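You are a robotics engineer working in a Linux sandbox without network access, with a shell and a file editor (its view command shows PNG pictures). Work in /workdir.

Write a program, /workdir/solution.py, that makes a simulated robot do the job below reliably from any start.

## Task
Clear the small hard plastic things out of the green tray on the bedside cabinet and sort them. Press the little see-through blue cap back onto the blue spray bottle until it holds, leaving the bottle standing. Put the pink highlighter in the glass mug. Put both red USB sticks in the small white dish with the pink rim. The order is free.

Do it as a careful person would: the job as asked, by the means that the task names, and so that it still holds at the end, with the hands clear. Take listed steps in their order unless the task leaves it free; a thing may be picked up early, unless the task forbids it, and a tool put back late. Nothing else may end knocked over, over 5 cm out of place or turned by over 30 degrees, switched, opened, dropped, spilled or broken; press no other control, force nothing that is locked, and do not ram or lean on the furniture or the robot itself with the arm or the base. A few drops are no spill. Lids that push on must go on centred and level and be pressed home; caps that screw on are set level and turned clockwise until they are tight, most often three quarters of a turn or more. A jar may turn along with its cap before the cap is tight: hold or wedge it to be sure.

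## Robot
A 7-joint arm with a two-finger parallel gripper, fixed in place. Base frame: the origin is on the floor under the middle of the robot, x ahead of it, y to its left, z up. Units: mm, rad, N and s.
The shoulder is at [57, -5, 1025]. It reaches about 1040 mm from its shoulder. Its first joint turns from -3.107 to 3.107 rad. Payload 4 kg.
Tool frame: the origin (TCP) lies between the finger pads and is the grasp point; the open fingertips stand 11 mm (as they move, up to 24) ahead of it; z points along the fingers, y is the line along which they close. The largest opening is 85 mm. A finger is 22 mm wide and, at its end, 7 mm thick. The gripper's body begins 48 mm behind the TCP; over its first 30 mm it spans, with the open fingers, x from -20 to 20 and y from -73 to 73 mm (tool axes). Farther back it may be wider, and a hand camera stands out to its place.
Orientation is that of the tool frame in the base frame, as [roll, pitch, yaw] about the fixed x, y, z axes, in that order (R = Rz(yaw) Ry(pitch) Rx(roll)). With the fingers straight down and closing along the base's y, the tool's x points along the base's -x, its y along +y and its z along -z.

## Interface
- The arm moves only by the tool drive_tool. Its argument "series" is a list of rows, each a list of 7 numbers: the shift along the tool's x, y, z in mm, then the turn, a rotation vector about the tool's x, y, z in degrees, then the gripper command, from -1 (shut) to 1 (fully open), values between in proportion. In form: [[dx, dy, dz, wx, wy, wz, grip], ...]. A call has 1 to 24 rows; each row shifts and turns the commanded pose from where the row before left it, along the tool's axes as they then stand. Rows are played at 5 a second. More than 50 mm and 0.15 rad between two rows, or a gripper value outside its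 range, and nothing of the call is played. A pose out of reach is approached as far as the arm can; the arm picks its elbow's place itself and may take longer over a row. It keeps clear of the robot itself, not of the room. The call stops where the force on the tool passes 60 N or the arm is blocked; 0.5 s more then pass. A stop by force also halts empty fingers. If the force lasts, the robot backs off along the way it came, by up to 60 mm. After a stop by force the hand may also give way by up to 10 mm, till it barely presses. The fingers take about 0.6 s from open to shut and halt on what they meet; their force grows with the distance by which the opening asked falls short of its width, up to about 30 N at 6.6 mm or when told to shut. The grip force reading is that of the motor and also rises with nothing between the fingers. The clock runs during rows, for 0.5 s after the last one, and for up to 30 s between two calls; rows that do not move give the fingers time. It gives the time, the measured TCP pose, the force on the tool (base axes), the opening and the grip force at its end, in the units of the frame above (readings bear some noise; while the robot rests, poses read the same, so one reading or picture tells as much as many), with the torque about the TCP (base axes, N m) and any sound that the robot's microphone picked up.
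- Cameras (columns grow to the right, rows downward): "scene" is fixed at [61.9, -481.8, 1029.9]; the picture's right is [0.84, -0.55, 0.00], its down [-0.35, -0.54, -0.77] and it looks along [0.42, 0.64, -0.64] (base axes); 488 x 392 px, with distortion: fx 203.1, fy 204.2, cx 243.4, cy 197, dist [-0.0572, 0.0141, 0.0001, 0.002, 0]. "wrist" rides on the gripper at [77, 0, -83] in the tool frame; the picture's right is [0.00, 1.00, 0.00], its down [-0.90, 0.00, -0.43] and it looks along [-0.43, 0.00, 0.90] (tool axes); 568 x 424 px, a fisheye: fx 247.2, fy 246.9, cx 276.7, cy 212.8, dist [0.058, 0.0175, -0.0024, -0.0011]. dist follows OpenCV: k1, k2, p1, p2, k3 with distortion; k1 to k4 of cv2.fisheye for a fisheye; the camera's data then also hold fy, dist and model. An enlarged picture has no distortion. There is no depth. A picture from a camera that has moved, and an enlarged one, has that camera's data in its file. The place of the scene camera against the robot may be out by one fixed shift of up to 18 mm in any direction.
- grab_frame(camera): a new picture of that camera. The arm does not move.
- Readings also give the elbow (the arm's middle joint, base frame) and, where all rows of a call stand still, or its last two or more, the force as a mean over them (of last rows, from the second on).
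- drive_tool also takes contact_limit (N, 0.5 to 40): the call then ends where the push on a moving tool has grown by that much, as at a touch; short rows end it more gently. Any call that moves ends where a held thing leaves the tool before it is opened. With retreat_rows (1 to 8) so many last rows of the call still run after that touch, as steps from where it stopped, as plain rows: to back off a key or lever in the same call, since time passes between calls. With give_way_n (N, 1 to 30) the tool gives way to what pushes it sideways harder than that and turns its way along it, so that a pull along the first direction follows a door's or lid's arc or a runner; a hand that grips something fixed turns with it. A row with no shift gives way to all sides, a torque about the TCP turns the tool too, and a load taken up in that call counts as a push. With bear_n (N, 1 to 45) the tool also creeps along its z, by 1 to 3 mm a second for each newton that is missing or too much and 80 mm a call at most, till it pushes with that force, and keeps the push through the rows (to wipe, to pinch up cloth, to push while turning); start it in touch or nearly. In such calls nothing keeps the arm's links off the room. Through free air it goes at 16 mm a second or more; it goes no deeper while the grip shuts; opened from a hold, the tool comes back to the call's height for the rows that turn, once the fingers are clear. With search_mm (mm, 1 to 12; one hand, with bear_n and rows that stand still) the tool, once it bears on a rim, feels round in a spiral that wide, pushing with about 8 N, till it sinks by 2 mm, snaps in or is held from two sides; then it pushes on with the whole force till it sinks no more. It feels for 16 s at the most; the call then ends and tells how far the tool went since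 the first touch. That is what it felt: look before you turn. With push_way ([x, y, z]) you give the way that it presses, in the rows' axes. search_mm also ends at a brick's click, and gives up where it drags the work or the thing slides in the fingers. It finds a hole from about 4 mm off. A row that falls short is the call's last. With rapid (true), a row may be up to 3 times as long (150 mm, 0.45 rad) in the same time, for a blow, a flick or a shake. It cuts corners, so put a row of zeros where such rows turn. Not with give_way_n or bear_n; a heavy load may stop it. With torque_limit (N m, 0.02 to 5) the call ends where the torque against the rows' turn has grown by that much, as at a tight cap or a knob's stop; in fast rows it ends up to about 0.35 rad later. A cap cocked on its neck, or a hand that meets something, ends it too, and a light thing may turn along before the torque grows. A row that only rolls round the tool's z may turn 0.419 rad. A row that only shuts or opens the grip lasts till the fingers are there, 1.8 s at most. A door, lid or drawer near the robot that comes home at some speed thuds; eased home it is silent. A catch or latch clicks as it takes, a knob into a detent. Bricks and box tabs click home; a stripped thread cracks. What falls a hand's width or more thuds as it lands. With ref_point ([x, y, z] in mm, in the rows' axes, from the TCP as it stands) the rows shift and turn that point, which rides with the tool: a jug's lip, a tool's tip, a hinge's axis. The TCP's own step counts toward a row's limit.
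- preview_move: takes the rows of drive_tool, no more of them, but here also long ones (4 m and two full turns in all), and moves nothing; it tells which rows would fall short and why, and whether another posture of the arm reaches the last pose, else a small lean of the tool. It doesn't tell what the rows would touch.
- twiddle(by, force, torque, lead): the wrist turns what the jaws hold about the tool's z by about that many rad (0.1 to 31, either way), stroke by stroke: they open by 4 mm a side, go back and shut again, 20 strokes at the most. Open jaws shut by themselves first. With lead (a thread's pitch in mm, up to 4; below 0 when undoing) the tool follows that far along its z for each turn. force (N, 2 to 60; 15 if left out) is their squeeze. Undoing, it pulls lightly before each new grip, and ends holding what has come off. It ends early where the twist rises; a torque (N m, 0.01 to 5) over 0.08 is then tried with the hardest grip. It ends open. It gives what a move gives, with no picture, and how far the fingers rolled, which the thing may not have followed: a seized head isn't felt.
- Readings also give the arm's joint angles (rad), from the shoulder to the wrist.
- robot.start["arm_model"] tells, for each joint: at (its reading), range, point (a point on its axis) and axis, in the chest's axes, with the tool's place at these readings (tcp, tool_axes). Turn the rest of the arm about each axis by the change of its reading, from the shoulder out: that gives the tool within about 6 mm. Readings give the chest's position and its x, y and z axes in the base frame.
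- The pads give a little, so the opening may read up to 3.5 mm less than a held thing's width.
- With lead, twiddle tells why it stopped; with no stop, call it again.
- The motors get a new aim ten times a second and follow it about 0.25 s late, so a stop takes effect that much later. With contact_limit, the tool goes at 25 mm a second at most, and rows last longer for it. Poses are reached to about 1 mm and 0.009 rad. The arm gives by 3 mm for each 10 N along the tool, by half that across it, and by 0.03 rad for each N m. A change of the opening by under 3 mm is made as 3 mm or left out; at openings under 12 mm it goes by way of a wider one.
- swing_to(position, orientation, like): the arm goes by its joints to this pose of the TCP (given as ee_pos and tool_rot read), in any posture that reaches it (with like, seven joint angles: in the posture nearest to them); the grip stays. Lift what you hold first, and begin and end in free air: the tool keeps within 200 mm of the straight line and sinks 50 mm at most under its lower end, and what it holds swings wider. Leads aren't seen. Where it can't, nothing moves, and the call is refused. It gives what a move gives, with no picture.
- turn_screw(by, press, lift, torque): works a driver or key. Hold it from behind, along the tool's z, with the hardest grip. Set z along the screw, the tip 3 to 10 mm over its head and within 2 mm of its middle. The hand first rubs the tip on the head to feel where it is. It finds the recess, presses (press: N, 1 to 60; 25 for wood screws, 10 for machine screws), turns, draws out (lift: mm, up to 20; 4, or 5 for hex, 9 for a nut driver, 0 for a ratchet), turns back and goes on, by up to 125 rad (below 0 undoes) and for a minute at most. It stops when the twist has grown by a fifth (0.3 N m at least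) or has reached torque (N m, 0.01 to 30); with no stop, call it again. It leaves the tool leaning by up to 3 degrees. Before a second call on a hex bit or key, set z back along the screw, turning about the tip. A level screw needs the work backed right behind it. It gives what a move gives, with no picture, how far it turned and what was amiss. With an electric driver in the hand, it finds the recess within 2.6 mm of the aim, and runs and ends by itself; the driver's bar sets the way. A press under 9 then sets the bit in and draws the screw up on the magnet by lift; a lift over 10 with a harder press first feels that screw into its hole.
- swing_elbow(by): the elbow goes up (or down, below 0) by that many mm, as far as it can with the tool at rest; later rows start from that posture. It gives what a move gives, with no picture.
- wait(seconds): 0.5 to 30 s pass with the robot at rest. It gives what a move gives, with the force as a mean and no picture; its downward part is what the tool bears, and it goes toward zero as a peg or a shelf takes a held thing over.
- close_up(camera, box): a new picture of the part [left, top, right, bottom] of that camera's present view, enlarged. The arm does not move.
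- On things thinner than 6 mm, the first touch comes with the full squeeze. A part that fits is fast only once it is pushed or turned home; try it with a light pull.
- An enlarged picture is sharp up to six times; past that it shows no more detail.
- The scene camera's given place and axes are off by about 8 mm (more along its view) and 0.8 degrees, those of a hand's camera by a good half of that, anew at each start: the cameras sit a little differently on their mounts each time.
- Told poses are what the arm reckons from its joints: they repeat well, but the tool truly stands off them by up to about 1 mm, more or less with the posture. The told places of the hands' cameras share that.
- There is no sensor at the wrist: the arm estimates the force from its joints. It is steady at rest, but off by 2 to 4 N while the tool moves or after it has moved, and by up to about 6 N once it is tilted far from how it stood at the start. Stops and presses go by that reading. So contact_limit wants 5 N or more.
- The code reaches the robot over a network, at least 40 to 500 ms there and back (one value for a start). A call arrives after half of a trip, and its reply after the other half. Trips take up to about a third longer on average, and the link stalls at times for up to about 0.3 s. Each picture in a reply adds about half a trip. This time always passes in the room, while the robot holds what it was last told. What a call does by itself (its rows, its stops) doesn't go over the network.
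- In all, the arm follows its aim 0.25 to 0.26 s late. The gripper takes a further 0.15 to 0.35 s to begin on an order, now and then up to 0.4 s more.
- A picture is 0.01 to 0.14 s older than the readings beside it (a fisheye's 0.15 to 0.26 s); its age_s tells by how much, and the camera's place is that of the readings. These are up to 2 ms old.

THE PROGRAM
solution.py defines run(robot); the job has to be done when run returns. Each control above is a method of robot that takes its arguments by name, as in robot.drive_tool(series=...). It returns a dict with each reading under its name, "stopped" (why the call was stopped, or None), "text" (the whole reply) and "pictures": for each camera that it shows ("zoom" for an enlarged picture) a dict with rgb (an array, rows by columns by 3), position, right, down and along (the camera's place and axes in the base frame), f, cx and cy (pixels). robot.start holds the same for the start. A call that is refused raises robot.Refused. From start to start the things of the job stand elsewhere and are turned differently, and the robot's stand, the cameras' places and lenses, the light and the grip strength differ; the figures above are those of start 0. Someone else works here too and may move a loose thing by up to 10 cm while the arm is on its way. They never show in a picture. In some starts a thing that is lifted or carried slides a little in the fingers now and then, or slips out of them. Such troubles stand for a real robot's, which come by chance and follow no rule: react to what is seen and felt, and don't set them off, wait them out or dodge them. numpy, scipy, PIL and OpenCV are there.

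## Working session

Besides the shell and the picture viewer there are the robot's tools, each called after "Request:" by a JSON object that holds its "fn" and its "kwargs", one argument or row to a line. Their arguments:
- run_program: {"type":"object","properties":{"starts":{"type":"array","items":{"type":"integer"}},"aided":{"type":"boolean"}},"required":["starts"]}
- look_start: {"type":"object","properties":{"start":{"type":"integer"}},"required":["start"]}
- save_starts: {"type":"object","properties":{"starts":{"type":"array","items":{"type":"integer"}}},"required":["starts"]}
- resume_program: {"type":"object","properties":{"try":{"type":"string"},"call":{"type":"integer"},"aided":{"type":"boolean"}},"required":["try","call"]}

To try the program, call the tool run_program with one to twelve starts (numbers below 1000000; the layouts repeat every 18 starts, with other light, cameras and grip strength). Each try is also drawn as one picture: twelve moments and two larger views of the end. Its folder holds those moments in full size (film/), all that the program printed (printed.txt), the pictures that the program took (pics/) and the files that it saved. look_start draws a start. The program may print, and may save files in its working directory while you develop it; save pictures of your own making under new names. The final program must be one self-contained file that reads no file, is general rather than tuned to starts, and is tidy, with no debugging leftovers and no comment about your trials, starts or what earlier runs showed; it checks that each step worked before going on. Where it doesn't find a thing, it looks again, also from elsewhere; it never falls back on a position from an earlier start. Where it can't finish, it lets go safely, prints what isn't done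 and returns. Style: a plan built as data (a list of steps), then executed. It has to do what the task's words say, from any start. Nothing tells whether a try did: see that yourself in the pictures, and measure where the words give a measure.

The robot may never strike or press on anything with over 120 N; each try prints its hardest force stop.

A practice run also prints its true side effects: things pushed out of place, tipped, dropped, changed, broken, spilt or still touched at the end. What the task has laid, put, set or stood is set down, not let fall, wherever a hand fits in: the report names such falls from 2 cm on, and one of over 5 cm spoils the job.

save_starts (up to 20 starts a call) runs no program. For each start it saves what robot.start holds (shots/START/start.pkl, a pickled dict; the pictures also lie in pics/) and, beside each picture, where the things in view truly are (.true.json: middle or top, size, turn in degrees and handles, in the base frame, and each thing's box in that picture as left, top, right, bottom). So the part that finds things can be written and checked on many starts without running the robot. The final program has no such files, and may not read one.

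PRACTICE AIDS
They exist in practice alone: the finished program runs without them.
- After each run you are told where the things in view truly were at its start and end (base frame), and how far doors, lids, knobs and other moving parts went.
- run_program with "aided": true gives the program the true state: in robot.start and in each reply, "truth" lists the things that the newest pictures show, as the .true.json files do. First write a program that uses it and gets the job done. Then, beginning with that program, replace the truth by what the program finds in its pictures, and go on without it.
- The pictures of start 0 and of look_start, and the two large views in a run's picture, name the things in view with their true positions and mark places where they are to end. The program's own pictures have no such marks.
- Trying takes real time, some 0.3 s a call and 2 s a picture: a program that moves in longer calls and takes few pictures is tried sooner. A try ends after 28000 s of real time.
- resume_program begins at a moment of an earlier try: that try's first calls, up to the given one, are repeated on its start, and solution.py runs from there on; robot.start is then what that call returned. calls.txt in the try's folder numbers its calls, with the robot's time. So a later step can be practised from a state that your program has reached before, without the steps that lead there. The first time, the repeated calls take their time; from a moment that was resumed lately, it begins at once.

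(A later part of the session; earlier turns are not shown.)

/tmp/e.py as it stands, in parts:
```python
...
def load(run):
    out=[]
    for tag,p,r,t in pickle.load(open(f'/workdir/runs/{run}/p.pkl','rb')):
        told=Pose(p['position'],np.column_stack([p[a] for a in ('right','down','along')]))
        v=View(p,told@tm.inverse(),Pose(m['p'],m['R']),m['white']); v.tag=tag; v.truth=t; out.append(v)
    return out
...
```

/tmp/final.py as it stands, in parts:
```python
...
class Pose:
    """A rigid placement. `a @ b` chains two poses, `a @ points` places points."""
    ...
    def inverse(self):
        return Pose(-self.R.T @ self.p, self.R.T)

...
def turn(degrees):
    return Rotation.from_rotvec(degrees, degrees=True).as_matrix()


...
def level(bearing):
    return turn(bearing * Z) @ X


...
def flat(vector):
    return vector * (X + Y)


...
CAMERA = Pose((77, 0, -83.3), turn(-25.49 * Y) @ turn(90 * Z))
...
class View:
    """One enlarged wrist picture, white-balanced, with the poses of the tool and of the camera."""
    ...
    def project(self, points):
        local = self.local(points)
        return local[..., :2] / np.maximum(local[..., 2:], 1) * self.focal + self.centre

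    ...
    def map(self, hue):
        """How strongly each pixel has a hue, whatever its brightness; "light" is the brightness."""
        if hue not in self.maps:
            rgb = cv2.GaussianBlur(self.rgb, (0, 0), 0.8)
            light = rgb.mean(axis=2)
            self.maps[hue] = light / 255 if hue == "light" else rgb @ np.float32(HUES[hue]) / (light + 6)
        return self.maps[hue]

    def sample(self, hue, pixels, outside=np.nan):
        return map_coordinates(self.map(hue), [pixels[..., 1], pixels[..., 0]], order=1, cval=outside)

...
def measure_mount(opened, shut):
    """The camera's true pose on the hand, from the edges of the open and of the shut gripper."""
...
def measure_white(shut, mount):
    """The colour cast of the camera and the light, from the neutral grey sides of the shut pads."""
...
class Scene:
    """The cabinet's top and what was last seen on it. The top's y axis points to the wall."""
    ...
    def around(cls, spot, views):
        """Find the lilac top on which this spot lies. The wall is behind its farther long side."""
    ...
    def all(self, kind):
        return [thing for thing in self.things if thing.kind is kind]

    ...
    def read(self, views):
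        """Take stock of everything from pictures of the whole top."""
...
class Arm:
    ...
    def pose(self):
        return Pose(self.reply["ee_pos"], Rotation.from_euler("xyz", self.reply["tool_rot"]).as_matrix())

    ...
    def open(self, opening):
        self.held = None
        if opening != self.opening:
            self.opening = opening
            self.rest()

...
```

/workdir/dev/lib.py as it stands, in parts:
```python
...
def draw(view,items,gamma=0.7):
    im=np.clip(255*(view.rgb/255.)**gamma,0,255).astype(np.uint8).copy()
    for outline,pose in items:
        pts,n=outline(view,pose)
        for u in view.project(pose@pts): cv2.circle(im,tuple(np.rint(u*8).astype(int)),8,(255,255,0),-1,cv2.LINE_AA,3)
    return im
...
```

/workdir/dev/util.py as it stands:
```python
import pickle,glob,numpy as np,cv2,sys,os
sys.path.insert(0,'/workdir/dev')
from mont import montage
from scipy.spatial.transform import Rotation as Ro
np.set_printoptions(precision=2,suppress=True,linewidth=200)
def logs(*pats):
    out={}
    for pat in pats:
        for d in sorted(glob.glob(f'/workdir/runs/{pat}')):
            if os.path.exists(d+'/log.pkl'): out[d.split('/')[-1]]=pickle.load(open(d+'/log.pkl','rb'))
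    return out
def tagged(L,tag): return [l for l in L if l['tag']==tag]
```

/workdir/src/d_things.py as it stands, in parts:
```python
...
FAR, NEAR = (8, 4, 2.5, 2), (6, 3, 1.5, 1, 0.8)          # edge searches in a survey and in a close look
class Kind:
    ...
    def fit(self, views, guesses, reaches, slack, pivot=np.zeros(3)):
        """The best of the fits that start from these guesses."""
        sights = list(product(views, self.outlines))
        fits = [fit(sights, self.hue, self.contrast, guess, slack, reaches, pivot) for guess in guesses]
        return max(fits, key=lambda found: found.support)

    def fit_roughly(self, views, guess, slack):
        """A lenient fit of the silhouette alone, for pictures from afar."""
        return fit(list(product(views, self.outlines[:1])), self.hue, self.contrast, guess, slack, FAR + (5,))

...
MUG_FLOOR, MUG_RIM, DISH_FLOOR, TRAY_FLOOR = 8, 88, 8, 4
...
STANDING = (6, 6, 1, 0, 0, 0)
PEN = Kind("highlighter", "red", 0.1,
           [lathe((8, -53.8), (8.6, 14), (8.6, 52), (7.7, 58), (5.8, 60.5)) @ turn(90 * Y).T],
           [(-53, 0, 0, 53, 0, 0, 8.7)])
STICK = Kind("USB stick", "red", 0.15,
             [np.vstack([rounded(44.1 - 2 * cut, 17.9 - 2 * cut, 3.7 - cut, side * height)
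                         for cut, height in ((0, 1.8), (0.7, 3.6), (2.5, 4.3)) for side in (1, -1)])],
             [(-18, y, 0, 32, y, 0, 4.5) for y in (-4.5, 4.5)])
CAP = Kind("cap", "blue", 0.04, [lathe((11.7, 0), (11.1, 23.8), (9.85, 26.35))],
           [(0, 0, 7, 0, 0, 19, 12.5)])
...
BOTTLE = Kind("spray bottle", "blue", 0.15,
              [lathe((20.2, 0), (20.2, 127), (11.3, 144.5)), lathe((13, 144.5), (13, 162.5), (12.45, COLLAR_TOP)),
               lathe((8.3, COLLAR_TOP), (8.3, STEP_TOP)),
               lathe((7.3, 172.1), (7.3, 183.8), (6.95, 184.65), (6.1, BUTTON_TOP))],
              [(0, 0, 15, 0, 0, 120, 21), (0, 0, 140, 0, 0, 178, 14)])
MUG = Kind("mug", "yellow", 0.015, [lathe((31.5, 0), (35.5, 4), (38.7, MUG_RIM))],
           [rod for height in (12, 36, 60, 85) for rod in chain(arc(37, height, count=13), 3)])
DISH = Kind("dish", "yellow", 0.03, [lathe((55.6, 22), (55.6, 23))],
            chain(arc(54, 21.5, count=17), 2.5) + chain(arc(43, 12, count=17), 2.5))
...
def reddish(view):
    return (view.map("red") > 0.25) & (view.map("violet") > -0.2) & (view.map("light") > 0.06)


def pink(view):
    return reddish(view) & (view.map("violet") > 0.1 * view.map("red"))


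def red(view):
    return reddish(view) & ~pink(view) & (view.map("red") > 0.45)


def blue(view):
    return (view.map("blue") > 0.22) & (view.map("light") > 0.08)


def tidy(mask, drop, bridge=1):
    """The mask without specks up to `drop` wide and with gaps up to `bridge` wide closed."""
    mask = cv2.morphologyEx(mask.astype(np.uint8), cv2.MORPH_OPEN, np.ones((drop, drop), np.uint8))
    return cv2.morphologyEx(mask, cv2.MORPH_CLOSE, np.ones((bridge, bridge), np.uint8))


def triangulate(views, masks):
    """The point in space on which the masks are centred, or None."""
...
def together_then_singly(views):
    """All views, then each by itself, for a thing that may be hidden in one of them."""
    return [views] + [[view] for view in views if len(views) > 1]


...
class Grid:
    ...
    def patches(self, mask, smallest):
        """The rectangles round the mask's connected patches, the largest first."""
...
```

View /tmp/m109.png

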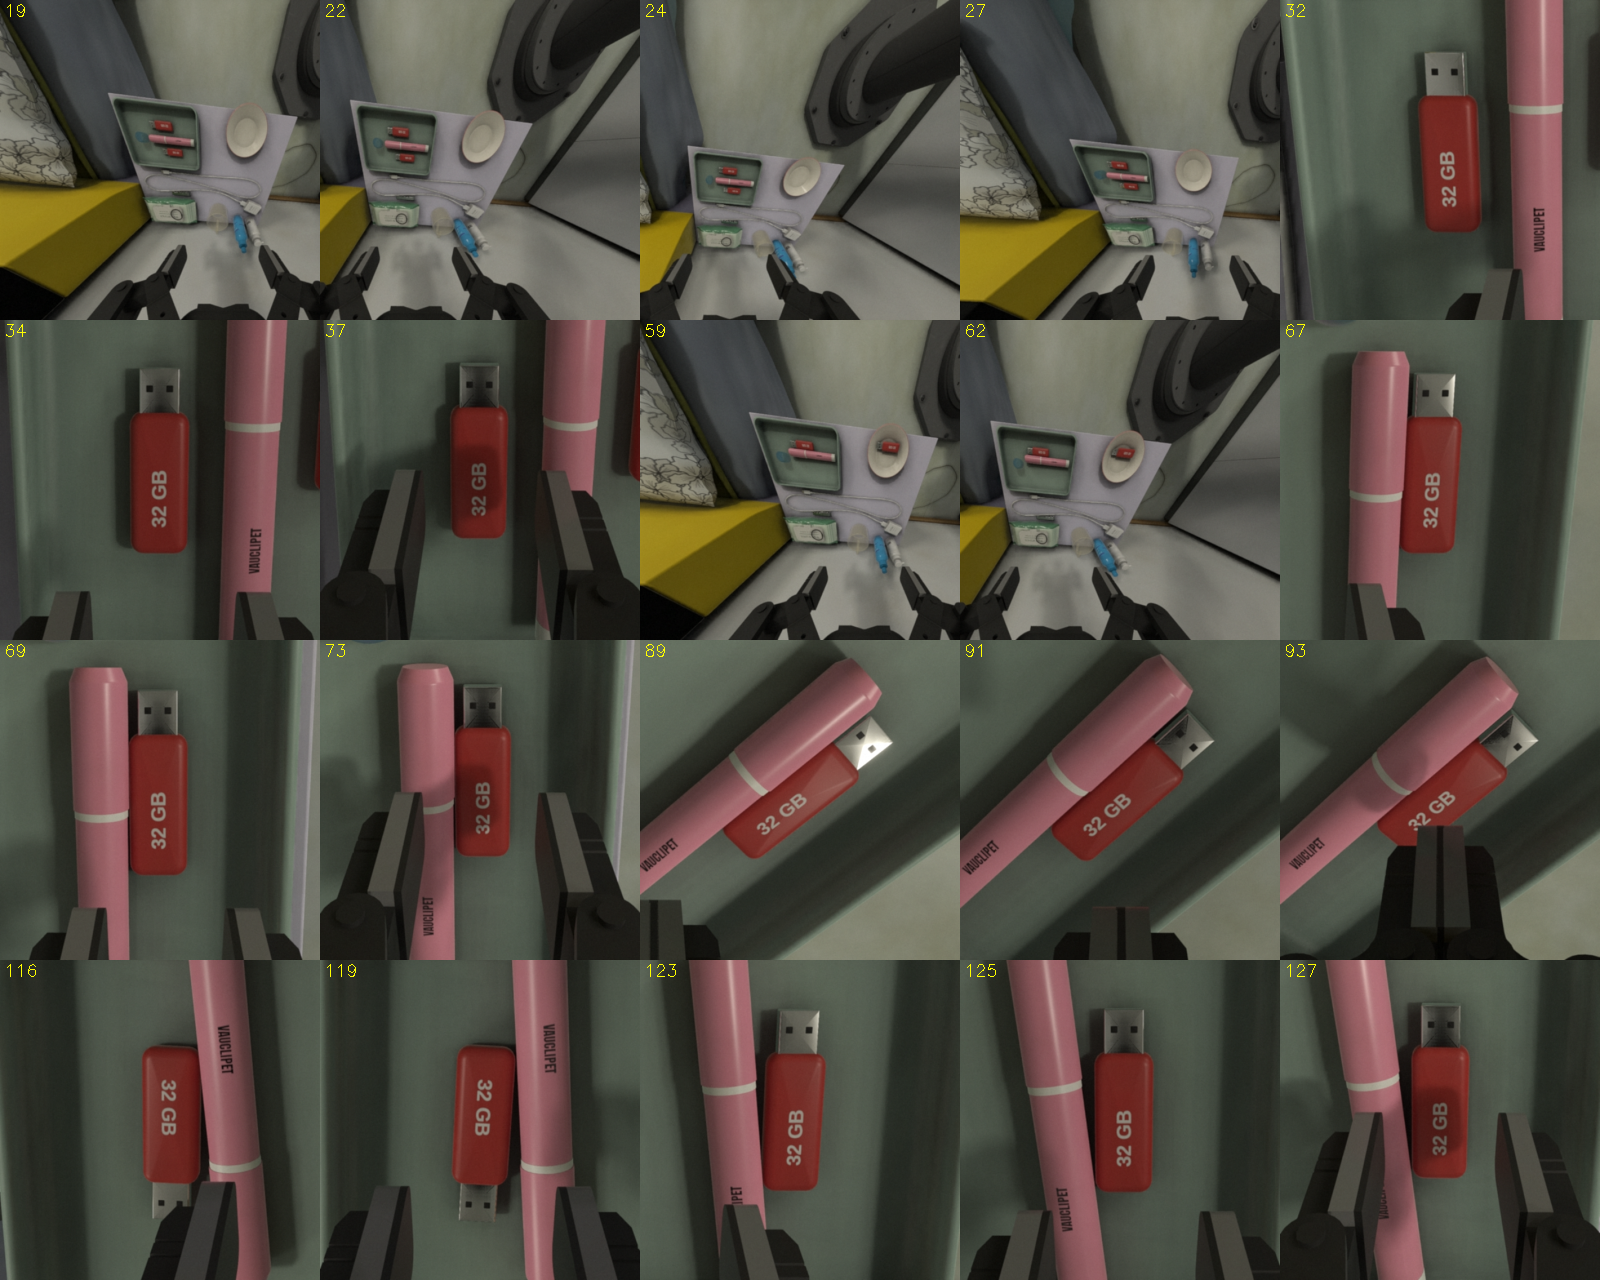

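```bash
cd /workdir && cat dev/lib.py; cat runs/027_start109/pics/019_zoom.json; echo; cat runs/027_start109/pics/000_wrist.json; ls shots | head -80 | tr '\n' ' '; ls dev
```

```text
import sys,glob
sys.path.insert(0,'/workdir/dev')
from util import *
exec(''.join(open(f).read() for f in sorted(glob.glob('/workdir/src/*.py'))))
def calib_log(L):
    if tagged(L,'fing85'): o,c=tagged(L,'fing85')[0]['pic'],tagged(L,'fing0')[0]['pic']
    else: o,c=[l['pic'] for l in tagged(L,'fing')]
    m=measure_mount(o,c); return m,measure_white(c,m.pose)
def draw(view,items,gamma=0.7):
    im=np.clip(255*(view.rgb/255.)**gamma,0,255).astype(np.uint8).copy()
    for outline,pose in items:
        pts,n=outline(view,pose)
        for u in view.project(pose@pts): cv2.circle(im,tuple(np.rint(u*8).astype(int)),8,(255,255,0),-1,cv2.LINE_AA,3)
    return im
def load_all(*pats):
    out={}
    for k,L in logs(*pats).items():
        f=f'/tmp/cal_{k}.pkl'
        if not os.path.exists(f):
            m,w=calib_log(L); pickle.dump((m.pose.p,m.pose.R,m.support,w),open(f,'wb'))
        p,R,s,w=pickle.load(open(f,'rb'))
        for l in L: l['view']=View(l['pic'],Pose(p,R),w); l['T']={t['name']:t for t in l['truth'] or []}
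        out[k]=L
    return out
def run_views(d):
    L=pickle.load(open(f'/workdir/runs/{d}/log.pkl','rb')); m=tagged(L,'mount')[-1]; V={}; tm=CAMERA; k=0
    for l in tagged(L,'pic'):
        p=l['pic']; told=Pose(p['position'],np.column_stack([p[a] for a in ('right','down','along')]))
        T=Pose(l['r']['ee_pos'],Rotation.from_euler('xyz',l['r']['tool_rot']).as_matrix()); k+=1
        tm=tm.toward(T.inverse()@told,1/k)
        V[l['n']]=View(p,told@tm.inverse(),Pose(m['p'],m['R']),m['white']); V[l['n']].truth=l['truth']; V[l['n']].why=[s for s in l['stack'] if s not in ('look','picture','new','g','look_down')][-1]
    return L,V
def run_scene(V):
    vs=[v for v in V.values() if v.why=='find_cabinet'][-4:]
    spot=triangulate(vs[:2],[tidy(reddish(v),2) for v in vs[:2]])
    return Scene.around(spot-11*Z,vs[2:])
class FakeRobot:
    def __init__(s,n=0): s.start=pickle.load(open(f'/workdir/shots/{n}/start.pkl','rb')); s.Refused=ValueError
def worker_at(d,calls):
    L,V=run_views(d); w=Worker(FakeRobot()); w.scene=run_scene(V)
    first=[v for v in V.values() if v.why=='survey'][:2]
    w.scene.read(first); w.scene.read([V[c] for c in calls]); return w,L,V
{"position": [599.5, -19.3, 859.1], "right": [-0.7636, 0.6457, -0.0069], "down": [0.5227, 0.6244, 0.5804], "along": [0.3791, 0.4395, -0.8143], "f": 184.3, "cx": 395.1, "cy": 395.1, "age_s": 0.222}
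{"position": [351.2, 367.4, 925.7], "right": [-0.0004, 1.0, -0.0018], "down": [0.903, 0.0012, 0.4297], "along": [0.4297, -0.0014, -0.903], "f": 247.2, "cx": 276.7, "cy": 212.8, "fy": 246.9, "dist": [0.058, 0.0175, -0.0024, -0.0011], "model": "fisheye", "age_s": 0.221}0 1 10 11 12 13 14 15 16 17 2 3 4 5 6 7 8 9 ba.py
ba2.py
base.py
build.sh
col.py
collect.py
collect2.py
drop.py
exp_search.py
final_v1.py
fing0.py
fing1.py
fing2.py
hook.py
lib.py
mk.sh
mkdrop.sh
mont.py
pics.py
rep.sh
shapefit.py
show.py
sub.py
util.py
```

```bash
cd /workdir && cat >> dev/lib.py <<'E'

import json
def raw_pic(d,n):
    j=json.load(open(f'/workdir/runs/{d}/pics/{n:03d}_zoom.json')); j['rgb']=cv2.imread(f'/workdir/runs/{d}/pics/{n:03d}_zoom.png')[...,::-1].copy(); return j
def raw_views(d,limit=999):
    """views of a run without log: told mount assumed nominal (as in the first wrist picture)"""
    ns=sorted(int(os.path.basename(f)[:3]) for f in glob.glob(f'/workdir/runs/{d}/pics/*_zoom.json'))
    shut,opened=raw_pic(d,ns[0]),raw_pic(d,ns[1]); m=measure_mount(opened,shut); w=measure_white(shut,m.pose)
    j=json.load(open(f'/workdir/runs/{d}/pics/000_wrist.json'))
    told=Pose(j['position'],np.column_stack([j[a] for a in ('right','down','along')]))
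    V={}
    for n in ns[2:]:
        if n>limit: break
        p=raw_pic(d,n); told=Pose(p['position'],np.column_stack([p[a] for a in ('right','down','along')]))
        V[n]=View(p,told@CAMERA.inverse(),m.pose,w)
    return m,w,V
E
cat > /tmp/t1.py <<'E'
exec(open('/workdir/dev/lib.py').read())
m,w,V=raw_views('027_start109',70)
print(m.support,m.pose.p,w)
vs=[V[k] for k in (10,12,15,17)]
spot=triangulate(vs[:2],[tidy(reddish(v),2) for v in vs[:2]]); print(spot)
sc=Scene.around(spot-11*Z,vs[2:])
for a,b in ((19,22),(24,27),(59,62)):
    sc.read([V[a],V[b]]); print(a,[(t.kind.name,t.pose.p.round()) for t in sc.things],sc.pen_in_mug)
    for v in (V[a],V[b]):
        print('   pink',[(p.pose.p.round(),round(p.length),round(p.width),p.area) for p in sc.patches(v,pink(v),5,11,100)])
        print('   red',[(p.pose.p.round(),round(p.length),round(p.width),p.area) for p in sc.patches(v,red(v),3,5,100)])
v=V[19]
pts=np.array([697,-131,488])+np.outer(np.linspace(-40,40,9),level(-45))
for h in ('red','violet','light'): print(h,v.sample(h,v.project(pts)).round(2))
pts=np.array([693,-169,484])+np.outer(np.linspace(-20,10,5),level(-45))
for h in ('red','violet','light'): print(h,v.sample(h,v.project(pts)).round(2))
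E
python3 /tmp/t1.py
```

```text
Traceback (most recent call last):
  File "/tmp/t1.py", line 1, in <module>
    exec(open('/workdir/dev/lib.py').read())
    ~~~~^^^^^^^^^^^^^^^^^^^^^^^^^^^^^^^^^^^^
  File "<string>", line 3, in <module>
  File "/workdir/dev/util.py", line 3, in <module>
    from mont import montage
  File "/workdir/dev/mont.py", line 2, in <module>
    d=sys.argv[1]; ns=eval(sys.argv[2]); cols=int(sys.argv[3]); size=int(sys.argv[4]); out=sys.argv[5]
      ~~~~~~~~^^^
IndexError: list index out of range
```

```bash
cd /workdir && mv dev/mont.py dev/rawpics.py && grep -n "montage" dev/*.py | head; cat > dev/mont.py <<'E'
import cv2,numpy as np
def montage(ims,cols=4,size=400,labels=None,out='/tmp/a.png'):
    tiles=[]
    for k,im in enumerate(ims):
        t=cv2.resize(np.ascontiguousarray(im[...,::-1]),(size,size),interpolation=cv2.INTER_AREA)
        if labels: cv2.putText(t,str(labels[k]),(4,16),0,0.55,(0,255,255),1)
        tiles.append(t)
    while len(tiles)%cols: tiles.append(tiles[0]*0)
    cv2.imwrite(out,np.vstack([np.hstack(tiles[i:i+cols]) for i in range(0,len(tiles),cols)]))
E
cat dev/pics.py; python3 /tmp/t1.py
```

```text
dev/fing1.py:73:    montage(ims,4,480,'/tmp/a.png')
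dev/pics.py:9:montage([np.clip(255*(l['pic']['rgb']/255.)**0.8,0,255).astype(np.uint8) for l in P],cols,size,labels=[f"{l['n']} {[s for s in l['stack'] if s not in ('look','picture','new','g')][-1]}" for l in P])
dev/shapefit.py:26:    if show: montage(ims[:show],4,480,'/tmp/a.png')
dev/util.py:3:from mont import montage
import sys; sys.path.insert(0,'/workdir/dev')
from lib import *
L=pickle.load(open(sys.argv[1]+'/log.pkl','rb'))
P=[l for l in L if l['tag']=='pic']
if len(sys.argv)>2:
    sel=eval(sys.argv[2]); P=[l for l in P if l['n'] in sel]
cols=int(sys.argv[3]) if len(sys.argv)>3 else 8
size=int(sys.argv[4]) if len(sys.argv)>4 else 200
montage([np.clip(255*(l['pic']['rgb']/255.)**0.8,0,255).astype(np.uint8) for l in P],cols,size,labels=[f"{l['n']} {[s for s in l['stack'] if s not in ('look','picture','new','g')][-1]}" for l in P])
0.9354838709677419 [ 82.02  -0.78 -84.48] [1.04 1.03 0.93]
[ 701.42 -135.33  483.05]
19 [('spray bottle', array([709., 208., 473.])), ('dish', array([530., -10., 473.])), ('mug', array([750., 127., 473.])), ('tray', array([ 715., -148.,  473.])), ('USB stick', array([ 689., -165.,  481.])), ('USB stick', array([ 715., -111.,  481.])), ('cap', array([ 753., -188.,  477.]))] False
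   pink [(array([ 702., -137.,  485.]), 113, 18, np.int32(1899))]
   red [(array([ 689., -164.,  485.]), 45, 19, np.int32(865)), (array([ 714., -110.,  485.]), 45, 20, np.int32(863))]
   pink [(array([ 701., -134.,  485.]), 112, 18, np.int32(1956))]
   red [(array([ 715., -110.,  485.]), 44, 20, np.int32(853)), (array([ 689., -164.,  485.]), 44, 19, np.int32(789))]
24 [('spray bottle', array([710., 208., 473.])), ('dish', array([530., -11., 473.])), ('mug', array([750., 128., 473.])), ('tray', array([ 715., -150.,  473.])), ('USB stick', array([ 715., -111.,  481.])), ('USB stick', array([ 689., -165.,  481.])), ('cap', array([ 753., -188.,  477.]))] False
   pink [(array([ 699., -134.,  485.]), 112, 19, np.int32(2060))]
   red [(array([ 714., -111.,  485.]), 43, 21, np.int32(862)), (array([ 689., -166.,  485.]), 44, 19, np.int32(811))]
   pink [(array([ 703., -136.,  485.]), 112, 18, np.int32(1954))]
   red [(array([ 713., -110.,  485.]), 45, 22, np.int32(898)), (array([ 688., -164.,  485.]), 46, 20, np.int32(855))]
59 [('spray bottle', array([710., 208., 473.])), ('dish', array([529., -10., 473.])), ('mug', array([750., 127., 473.])), ('tray', array([ 715., -148.,  473.])), ('USB stick', array([513., -16., 485.])), ('USB stick', array([ 688., -166.,  481.])), ('cap', array([ 753., -187.,  477.]))] False
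   pink [(array([ 692., -145.,  485.]), 113, 18, np.int32(1941))]
   red [(array([514., -16., 485.]), 45, 20, np.int32(818)), (array([ 688., -164.,  485.]), 45, 17, np.int32(745))]
   pink [(array([ 691., -144.,  485.]), 114, 18, np.int32(1991))]
   red [(array([512., -15., 485.]), 45, 19, np.int32(825)), (array([ 688., -166.,  485.]), 45, 18, np.int32(745))]
red [0.4  0.4  0.41 0.41 0.42 0.41 0.2  0.43 0.42]
violet [0.11 0.11 0.11 0.11 0.12 0.12 0.05 0.11 0.11]
light [0.43 0.43 0.36 0.39 0.43 0.43 0.5  0.42 0.43]
red [0.83 0.37 0.33 0.78 1.06]
violet [-0.04 -0.   -0.   -0.01 -0.05]
light [0.26 0.39 0.4  0.28 0.24]
```

```bash
cd /workdir && cat > /tmp/t2.py <<'E'
exec(open('/workdir/dev/lib.py').read())
m,w,V=raw_views('027_start109',70)
vs=[V[k] for k in (10,12,15,17)]
spot=triangulate(vs[:2],[tidy(reddish(v),2) for v in vs[:2]])
sc=Scene.around(spot-11*Z,vs[2:])
ims=[]
for a,b in ((19,22),(24,27),(59,62)):
    views=[V[a],V[b]]; sc.read(views)
    for v in views:
        patch=sc.patches(v,pink(v),5,11,700)[0]; kind=PEN
        floor=sc.top.p[2]+TRAY_FLOOR
        for flip in (0,180):
          axes=patch.pose.R@turn(flip*Z)
          for some in together_then_singly(views):
            guess = Pose(flat(patch.pose.p - axes @ kind.middle) + (floor - min(kind.points @ axes[2])) * Z, axes)
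            upward = abs(axes[2])
            found = kind.fit_roughly(some, guess, np.append(6 - 6 * upward, 8 * upward))
            print(a,flip,len(some),round(patch.length),5*kind.radius,guess.p.round(),found.pose.p.round(),round(found.support,2))
    im=draw(v,[(PEN.outlines[0],found.pose)]); c=v.project(found.pose.p).astype(int)
    ims.append(im[c[1]-90:c[1]+90,c[0]-90:c[0]+90])
    im=np.clip(v.map('red')*200+60,0,255).astype(np.uint8); ims.append(np.dstack([im]*3)[c[1]-90:c[1]+90,c[0]-90:c[0]+90])
montage(ims,2,500)
E
python3 /tmp/t2.py
```

```text
19 0 2 113 288.53898312960115 [ 704. -139.  486.] [ 701. -138.  486.] 0.58
19 0 1 113 288.53898312960115 [ 704. -139.  486.] [ 702. -138.  486.] 0.56
19 0 1 113 288.53898312960115 [ 704. -139.  486.] [ 701. -137.  486.] 0.59
19 180 2 113 288.53898312960115 [ 699. -134.  486.] [ 697. -133.  486.] 0.6
19 180 1 113 288.53898312960115 [ 699. -134.  486.] [ 698. -134.  486.] 0.63
19 180 1 113 288.53898312960115 [ 699. -134.  486.] [ 697. -133.  486.] 0.61
19 0 2 112 288.53898312960115 [ 703. -136.  486.] [ 701. -138.  486.] 0.58
19 0 1 112 288.53898312960115 [ 703. -136.  486.] [ 702. -138.  486.] 0.56
19 0 1 112 288.53898312960115 [ 703. -136.  486.] [ 701. -137.  486.] 0.59
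19 180 2 112 288.53898312960115 [ 698. -132.  486.] [ 697. -133.  486.] 0.6
19 180 1 112 288.53898312960115 [ 698. -132.  486.] [ 698. -134.  486.] 0.63
19 180 1 112 288.53898312960115 [ 698. -132.  486.] [ 697. -133.  486.] 0.61
24 0 2 112 288.53898312960115 [ 702. -136.  486.] [ 701. -138.  486.] 0.57
24 0 1 112 288.53898312960115 [ 702. -136.  486.] [ 701. -138.  486.] 0.59
24 0 1 112 288.53898312960115 [ 702. -136.  486.] [ 701. -137.  486.] 0.54
24 180 2 112 288.53898312960115 [ 697. -131.  486.] [ 697. -134.  486.] 0.58
24 180 1 112 288.53898312960115 [ 697. -131.  486.] [ 698. -132.  486.] 0.65
24 180 1 112 288.53898312960115 [ 697. -131.  486.] [ 698. -134.  486.] 0.59
24 0 2 112 288.53898312960115 [ 705. -139.  486.] [ 701. -138.  486.] 0.57
24 0 1 112 288.53898312960115 [ 705. -139.  486.] [ 701. -138.  486.] 0.59
24 0 1 112 288.53898312960115 [ 705. -139.  486.] [ 701. -138.  486.] 0.54
24 180 2 112 288.53898312960115 [ 700. -134.  486.] [ 697. -134.  486.] 0.58
24 180 1 112 288.53898312960115 [ 700. -134.  486.] [ 698. -132.  486.] 0.65
24 180 1 112 288.53898312960115 [ 700. -134.  486.] [ 698. -134.  486.] 0.59
59 0 2 113 288.53898312960115 [ 695. -147.  486.] [ 694. -144.  486.] 0.55
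59 0 1 113 288.53898312960115 [ 695. -147.  486.] [ 694. -144.  486.] 0.54
59 0 1 113 288.53898312960115 [ 695. -147.  486.] [ 694. -144.  486.] 0.55
59 180 2 113 288.53898312960115 [ 690. -142.  486.] [ 690. -140.  486.] 0.52
59 180 1 113 288.53898312960115 [ 690. -142.  486.] [ 691. -140.  486.] 0.56
59 180 1 113 288.53898312960115 [ 690. -142.  486.] [ 690. -139.  486.] 0.54
59 0 2 114 288.53898312960115 [ 693. -146.  486.] [ 694. -144.  486.] 0.55
59 0 1 114 288.53898312960115 [ 693. -146.  486.] [ 694. -144.  486.] 0.54
59 0 1 114 288.53898312960115 [ 693. -146.  486.] [ 694. -144.  486.] 0.55
59 180 2 114 288.53898312960115 [ 689. -141.  486.] [ 690. -140.  486.] 0.52
59 180 1 114 288.53898312960115 [ 689. -141.  486.] [ 691. -140.  486.] 0.56
59 180 1 114 288.53898312960115 [ 689. -141.  486.] [ 690. -139.  486.] 0.54
```

View /tmp/a.png

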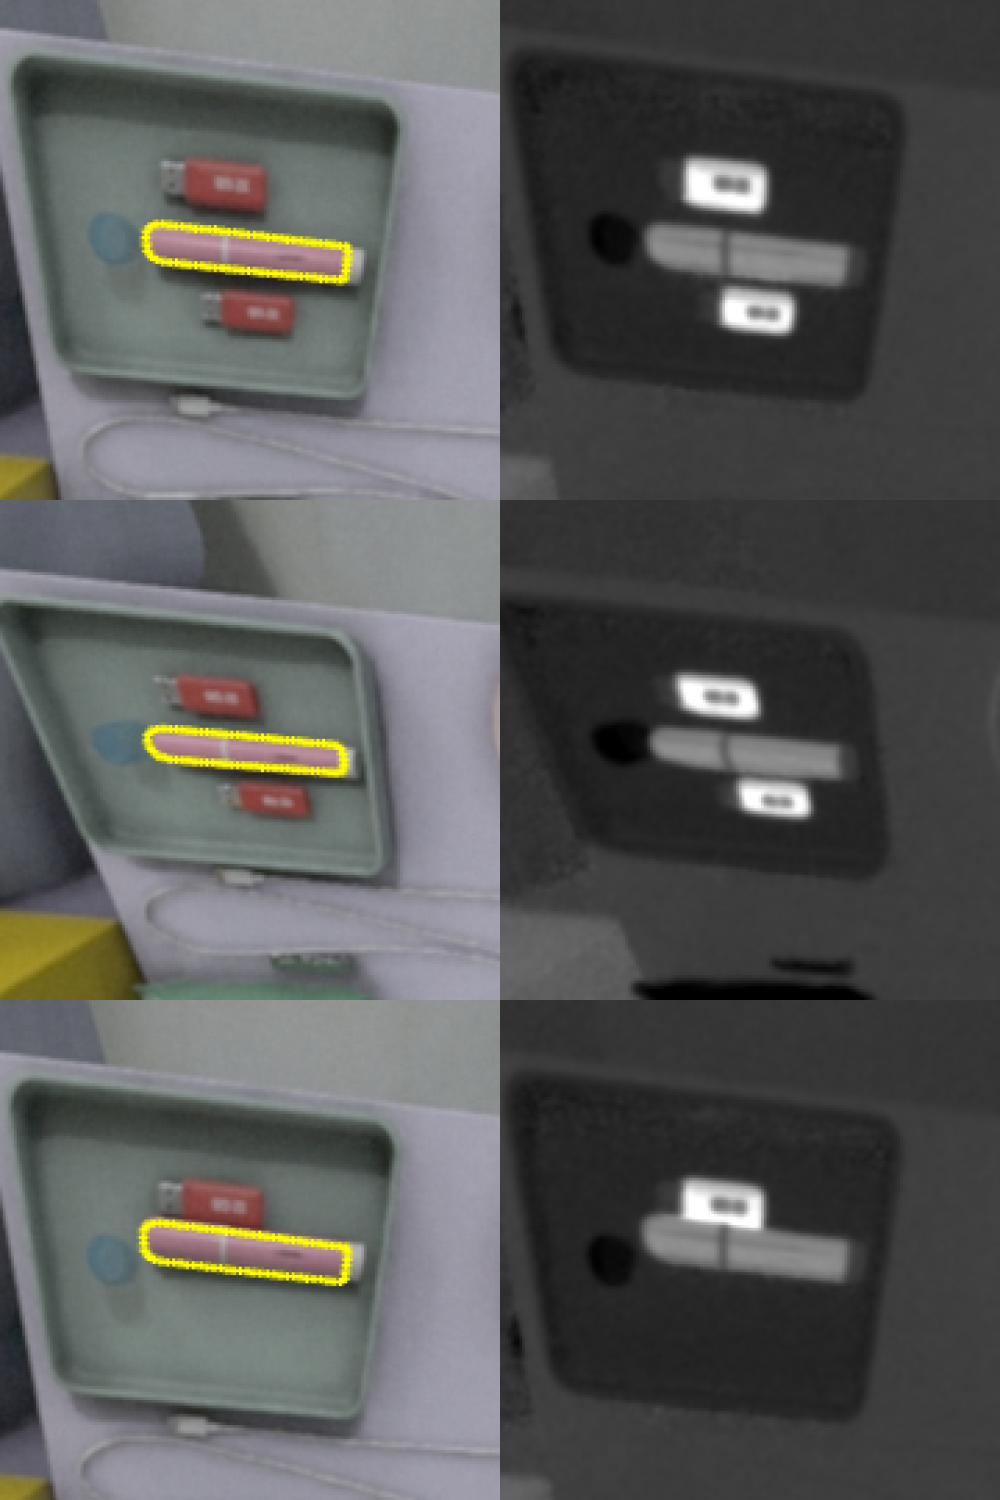

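```bash
cd /workdir && ls runs | tr '\n' ' '; echo; cat > /tmp/t3.py <<'E'
exec(open('/workdir/dev/lib.py').read())
import time
runs=[d for d in sorted(os.listdir('/workdir/runs')) if int(d[:3])>=int(sys.argv[1]) and int(d[:3])<=int(sys.argv[2])]
seen=set()
for d in runs[::-1]:
    s=d.split('start')[1]
    if s in seen: continue
    try:
        m,w,V=raw_views(d,30)
        ks=sorted(V); 
        vs=[V[k] for k in ks[:4]]
        spot=triangulate(vs[:2],[tidy(reddish(v),2) for v in vs[:2]])
        sc=Scene.around(spot-11*Z,vs[2:])
        views=[V[k] for k in ks[4:6]]; sc.read(views)
    except Exception as e: print(d,'skip',repr(e)[:60]); continue
    seen.add(s)
    out=f'{d} m{m.support:.2f} '
    for kind in (BOTTLE,DISH,MUG):
        t=sc.all(kind)
        out+=f"{kind.name[:3]} "+('/'.join(f"{fit(list(product(views,kind.outlines[:1])),kind.hue,kind.contrast,t[0].pose,STANDING,FAR+(r,)).support:.2f}" for r in (5,8)) if t else 'NONE')+' '
    v=views[0]
    for kind,ps in ((PEN,sc.patches(v,pink(v),5,11,700)[:1]),(STICK,sc.patches(v,red(v),3,5,180)),(CAP,sc.patches(v,blue(v),7,5,220))):
        for patch in ps:
            axes=patch.pose.R; floor=sc.top.p[2]+4
            guess = Pose(flat(patch.pose.p - axes @ kind.middle) + (floor - min(kind.points @ axes[2])) * Z, axes)
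            upward = abs(axes[2])
            out+=f"{kind.name[:3]} "+'/'.join(f"{fit(list(product(views,kind.outlines[:1])),kind.hue,kind.contrast,guess,np.append(6 - 6 * upward, 8 * upward),FAR+(r,)).support:.2f}" for r in (5,8))+' '
    print(out,flush=True)
E
timeout 550 python3 /tmp/t3.py 12 27
```

```text
002_start7 003_start7 004_start7 005_start7 006_start7 007_start7 008_start0 008_start4 008_start7 009_start0 009_start8 010_start1 010_start10 010_start11 010_start12 010_start17 010_start2 010_start3 010_start4 010_start5 010_start6 010_start7 010_start9 011_start10 011_start12 011_start17 011_start2 011_start4 011_start5 011_start7 011_start8 012_start0 013_start3 013_start6 013_start7 013_start9 014_start1 014_start10 014_start11 014_start12 014_start17 014_start6 015_start1 016_start1 017_start1 018_start1 019_start1 020_start13 020_start14 020_start15 020_start16 020_start19 020_start24 021_start20 021_start21 021_start22 021_start23 022_start21 022_start25 022_start26 022_start27 022_start28 022_start29 023_start21 023_start27 023_start30 023_start31 023_start32 023_start33 024_start21 024_start27 024_start34 024_start35 025_start21 025_start27 025_start34 025_start35 026_start36 026_start37 026_start38 026_start39 026_start40 026_start41 027_start100 027_start101 027_start102 027_start103 027_start104 027_start105 027_start106 027_start107 027_start108 027_start109 
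027_start109 m0.94 spr 0.81/0.88 dis 0.99/0.99 mug 0.90/0.98 hig 0.58/0.89 USB 0.99/0.99 USB 0.88/0.99 cap 0.97/0.99 
027_start108 m0.90 spr 0.84/0.87 dis 0.97/0.99 mug 0.87/0.94 hig 0.64/0.98 USB 0.99/0.99 USB 0.99/0.99 cap 0.97/0.99 
027_start107 m0.87 spr 0.68/0.76 dis 0.99/0.99 mug 0.87/0.89 hig 0.74/0.99 USB 0.99/0.99 USB 0.99/0.99 cap 0.94/0.99 
027_start106 m0.91 spr 0.77/0.93 dis 0.99/0.99 mug 0.91/0.94 hig 0.77/0.99 USB 0.99/0.99 USB 0.99/0.99 cap 0.91/0.98 
027_start105 m0.92 spr 0.80/0.88 dis 0.99/0.99 mug 0.92/0.97 hig 0.57/0.88 USB 0.99/0.99 USB 0.99/0.99 cap 0.93/0.99 
027_start104 m0.95 spr 0.79/0.90 dis 0.99/0.99 mug 0.96/0.95 hig 0.70/0.99 USB 0.98/0.99 USB 0.99/0.99 cap 0.99/0.99 
027_start103 m0.92 spr 0.81/0.93 dis 0.99/0.99 mug 0.96/0.98 hig 0.67/0.99 USB 0.99/0.99 USB 0.99/0.99 cap 0.99/0.99 
027_start102 m0.88 spr 0.74/0.86 dis 0.99/0.99 mug 0.98/0.96 hig 0.77/0.99 USB 0.99/0.99 USB 0.99/0.99 cap 0.97/0.99 
027_start101 m0.90 spr 0.84/0.91 dis 0.99/0.99 mug 0.90/0.98 hig 0.65/0.96 USB 0.94/0.99 USB 0.99/0.99 cap 0.98/0.99 
027_start100 m0.89 spr 0.86/0.94 dis 0.99/0.99 mug 0.93/0.97 hig 0.70/0.99 USB 0.99/0.99 USB 0.99/0.99 cap 0.99/0.99 
026_start41 m0.93 spr 0.68/0.75 dis 0.99/0.99 mug 0.93/0.96 hig 0.60/0.91 USB 0.86/0.99 USB 0.99/0.99 cap 0.99/0.99 
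026_start40 m0.85 spr 0.61/0.67 dis 0.99/0.99 mug 0.93/0.96 hig 0.77/0.99 USB 0.99/0.99 USB 0.99/0.99 cap 0.96/0.99 
026_start39 m0.90 spr 0.84/0.92 dis 0.99/0.99 mug 0.92/0.99 hig 0.59/0.91 USB 0.80/0.99 USB 0.99/0.99 cap 0.99/0.99 
026_start38 m0.91 spr 0.84/0.92 dis 0.99/0.99 mug 0.95/0.98 hig 0.72/0.99 USB 0.99/0.99 USB 0.99/0.99 cap 0.94/0.99 
026_start37 m0.91 spr 0.78/0.93 dis 0.99/0.99 mug 0.96/0.95 hig 0.77/0.99 USB 0.99/0.99 USB 0.99/0.99 cap 0.99/0.99 
026_start36 m0.88 spr NONE dis 0.99/0.99 mug 0.92/0.97 hig 0.87/0.99 USB 0.99/0.99 USB 0.99/0.99 cap 0.26/0.26 cap 0.94/0.99 
025_start35 m0.89 spr 0.78/0.91 dis 0.99/0.99 mug 0.86/0.89 hig 0.69/0.99 USB 0.99/0.99 USB 0.99/0.99 cap 0.95/0.99 
025_start34 m0.93 spr 0.82/0.87 dis 0.99/0.99 mug 0.96/0.96 hig 0.70/0.99 USB 0.99/0.99 USB 0.99/0.99 cap 0.97/0.99 
025_start27 m0.94 spr 0.87/0.95 dis 0.99/0.99 mug 0.93/0.98 hig 0.70/0.99 USB 0.99/0.99 USB 0.99/0.99 cap 0.94/0.99 
025_start21 m0.93 spr 0.86/0.94 dis 0.99/0.99 mug 0.97/0.98 hig 0.65/0.98 USB 0.94/0.99 USB 0.99/0.99 cap 0.99/0.99 
023_start33 m0.83 spr 0.79/0.85 dis 0.99/0.99 mug 0.94/0.96 hig 0.70/0.99 USB 0.99/0.99 USB 0.99/0.99 cap 0.99/0.99 
023_start32 m0.94 spr 0.80/0.88 dis 0.99/0.99 mug 0.94/0.94 hig 0.72/0.99 USB 0.99/0.99 USB 0.99/0.99 cap 0.94/0.99 
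023_start31 m0.93 spr 0.82/0.87 dis 0.99/0.99 mug 0.94/0.96 hig 0.74/0.99 USB 0.99/0.99 USB 0.99/0.99 cap 0.99/0.99 
023_start30 m0.93 spr 0.77/0.90 dis 0.99/0.99 mug 0.94/0.96 hig 0.69/0.99 USB 0.99/0.99 USB 0.99/0.99 cap 0.97/0.99 
022_start29 m0.93 spr 0.82/0.88 dis 0.99/0.99 mug 0.99/0.98 hig 0.80/0.99 USB 0.99/0.99 USB 0.99/0.99 cap 0.94/0.99 
022_start28 m0.76 spr 0.85/0.90 dis 0.99/0.99 mug 0.89/0.96 hig 0.77/0.99 USB 0.99/0.99 USB 0.99/0.99 cap 0.99/0.99 
022_start26 m0.94 spr 0.66/0.77 dis 0.99/0.99 mug 0.99/0.96 hig 0.67/0.99 USB 0.99/0.99 USB 0.99/0.99 cap 0.99/0.99 
022_start25 m0.92 spr 0.85/0.94 dis 0.99/0.99 mug 0.96/0.96 hig 0.63/0.98 USB 0.90/0.99 USB 0.99/0.99 cap 0.97/0.99 
021_start23 m0.85 spr 0.88/0.94 dis 0.99/0.99 mug 0.94/0.97 hig 0.86/0.99 USB 0.99/0.99 USB 0.99/0.99 cap 0.91/0.97 
021_start22 m0.92 spr 0.70/0.78 dis 0.99/0.99 mug 0.92/0.94 hig 0.74/0.99 USB 0.99/0.99 USB 0.99/0.99 cap 0.94/0.99 
021_start20 m0.87 spr 0.84/0.90 dis 0.99/0.98 mug 0.95/0.97 hig 0.76/0.99 USB 0.99/0.99 USB 0.99/0.99 cap 0.97/0.99 
020_start24 m0.94 spr 0.74/0.86 dis 0.97/0.99 mug 0.86/0.85 hig 0.67/0.99 USB 0.92/0.99 USB 0.99/0.99 cap 0.99/0.99 
020_start19 m0.94 spr 0.68/0.76 dis 0.99/0.99 mug 0.94/0.96 hig 0.61/0.94 USB 0.99/0.99 USB 0.94/0.99 cap 0.91/0.99 
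020_start16 m0.96 spr 0.87/0.95 dis 0.99/0.99 mug 0.99/0.98 hig 0.79/0.99 USB 0.99/0.99 USB 0.99/0.99 cap 0.98/0.99 
020_start15 m0.95 spr 0.84/0.95 dis 0.99/0.99 mug 0.92/0.96 hig 0.57/0.88 USB 0.91/0.99 USB 0.99/0.99 cap 0.99/0.99 
020_start14 m0.94 spr 0.81/0.95 dis 0.99/0.99 mug 0.91/0.94 hig 0.62/0.98 USB 0.99/0.99 USB 0.96/0.99 cap 0.91/0.99 
020_start13 m0.90 spr 0.81/0.89 dis 0.99/0.99 mug 0.97/0.96 hig 0.68/0.94 USB 0.88/0.99 USB 0.99/0.99 cap 0.89/0.99 
019_start1 skip FileNotFoundError(2, 'No such file or directory')
018_start1 skip IndexError('index 1102 is out of bounds for axis 0 with size
017_start1 skip FileNotFoundError(2, 'No such file or directory')
016_start1 skip FileNotFoundError(2, 'No such file or directory')
015_start1 skip IndexError('list index out of range')
014_start6 m0.93 spr 0.61/0.71 dis 0.99/0.99 mug 0.79/0.82 hig 0.74/0.99 USB 0.99/0.99 USB 0.99/0.99 cap 0.99/0.99 
014_start17 m0.93 spr 0.78/0.86 dis 0.99/0.99 mug 0.92/0.93 hig 0.77/0.99 USB 0.99/0.99 USB 0.99/0.99 cap 0.96/0.99 
014_start12 m0.92 spr 0.81/0.88 dis 0.99/0.99 mug 0.92/0.98 hig 0.69/0.99 USB 0.99/0.99 USB 0.99/0.99 cap 0.94/0.99 
014_start11 m0.89 spr 0.77/0.83 dis 0.99/0.99 mug 0.96/0.98 hig 0.62/0.94 USB 0.99/0.99 USB 0.99/0.99 cap 0.99/0.99 
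014_start10 m0.92 spr 0.78/0.85 dis 0.99/0.99 mug 0.96/0.96 hig 0.70/0.99 USB 0.99/0.99 USB 0.99/0.99 cap 0.99/0.99 
014_start1 m0.87 spr 0.80/0.91 dis 0.99/0.99 mug 0.98/0.96 hig 0.81/0.99 USB 0.99/0.99 USB 0.99/0.99 cap 0.98/0.99 
013_start9 m0.93 spr 0.87/0.93 dis 0.99/0.99 mug 0.93/0.96 hig 0.59/0.87 USB 0.94/0.99 USB 0.99/0.99 cap 0.94/0.99 
013_start7 m0.92 spr 0.85/0.89 dis 0.99/0.99 mug 0.88/0.94 hig 0.79/0.99 USB 0.99/0.99 USB 0.99/0.99 cap 0.99/0.99 
013_start3 m0.95 spr 0.73/0.83 dis 0.99/0.99 mug 0.98/0.95 hig 0.82/0.99 USB 0.99/0.99 USB 0.99/0.99 cap 0.94/0.98 
012_start0 m0.86 spr 0.78/0.86 dis 0.99/0.99 mug 0.87/0.96 hig 0.66/0.97 USB 0.93/0.99 USB 0.99/0.99 cap 0.98/0.99 
```

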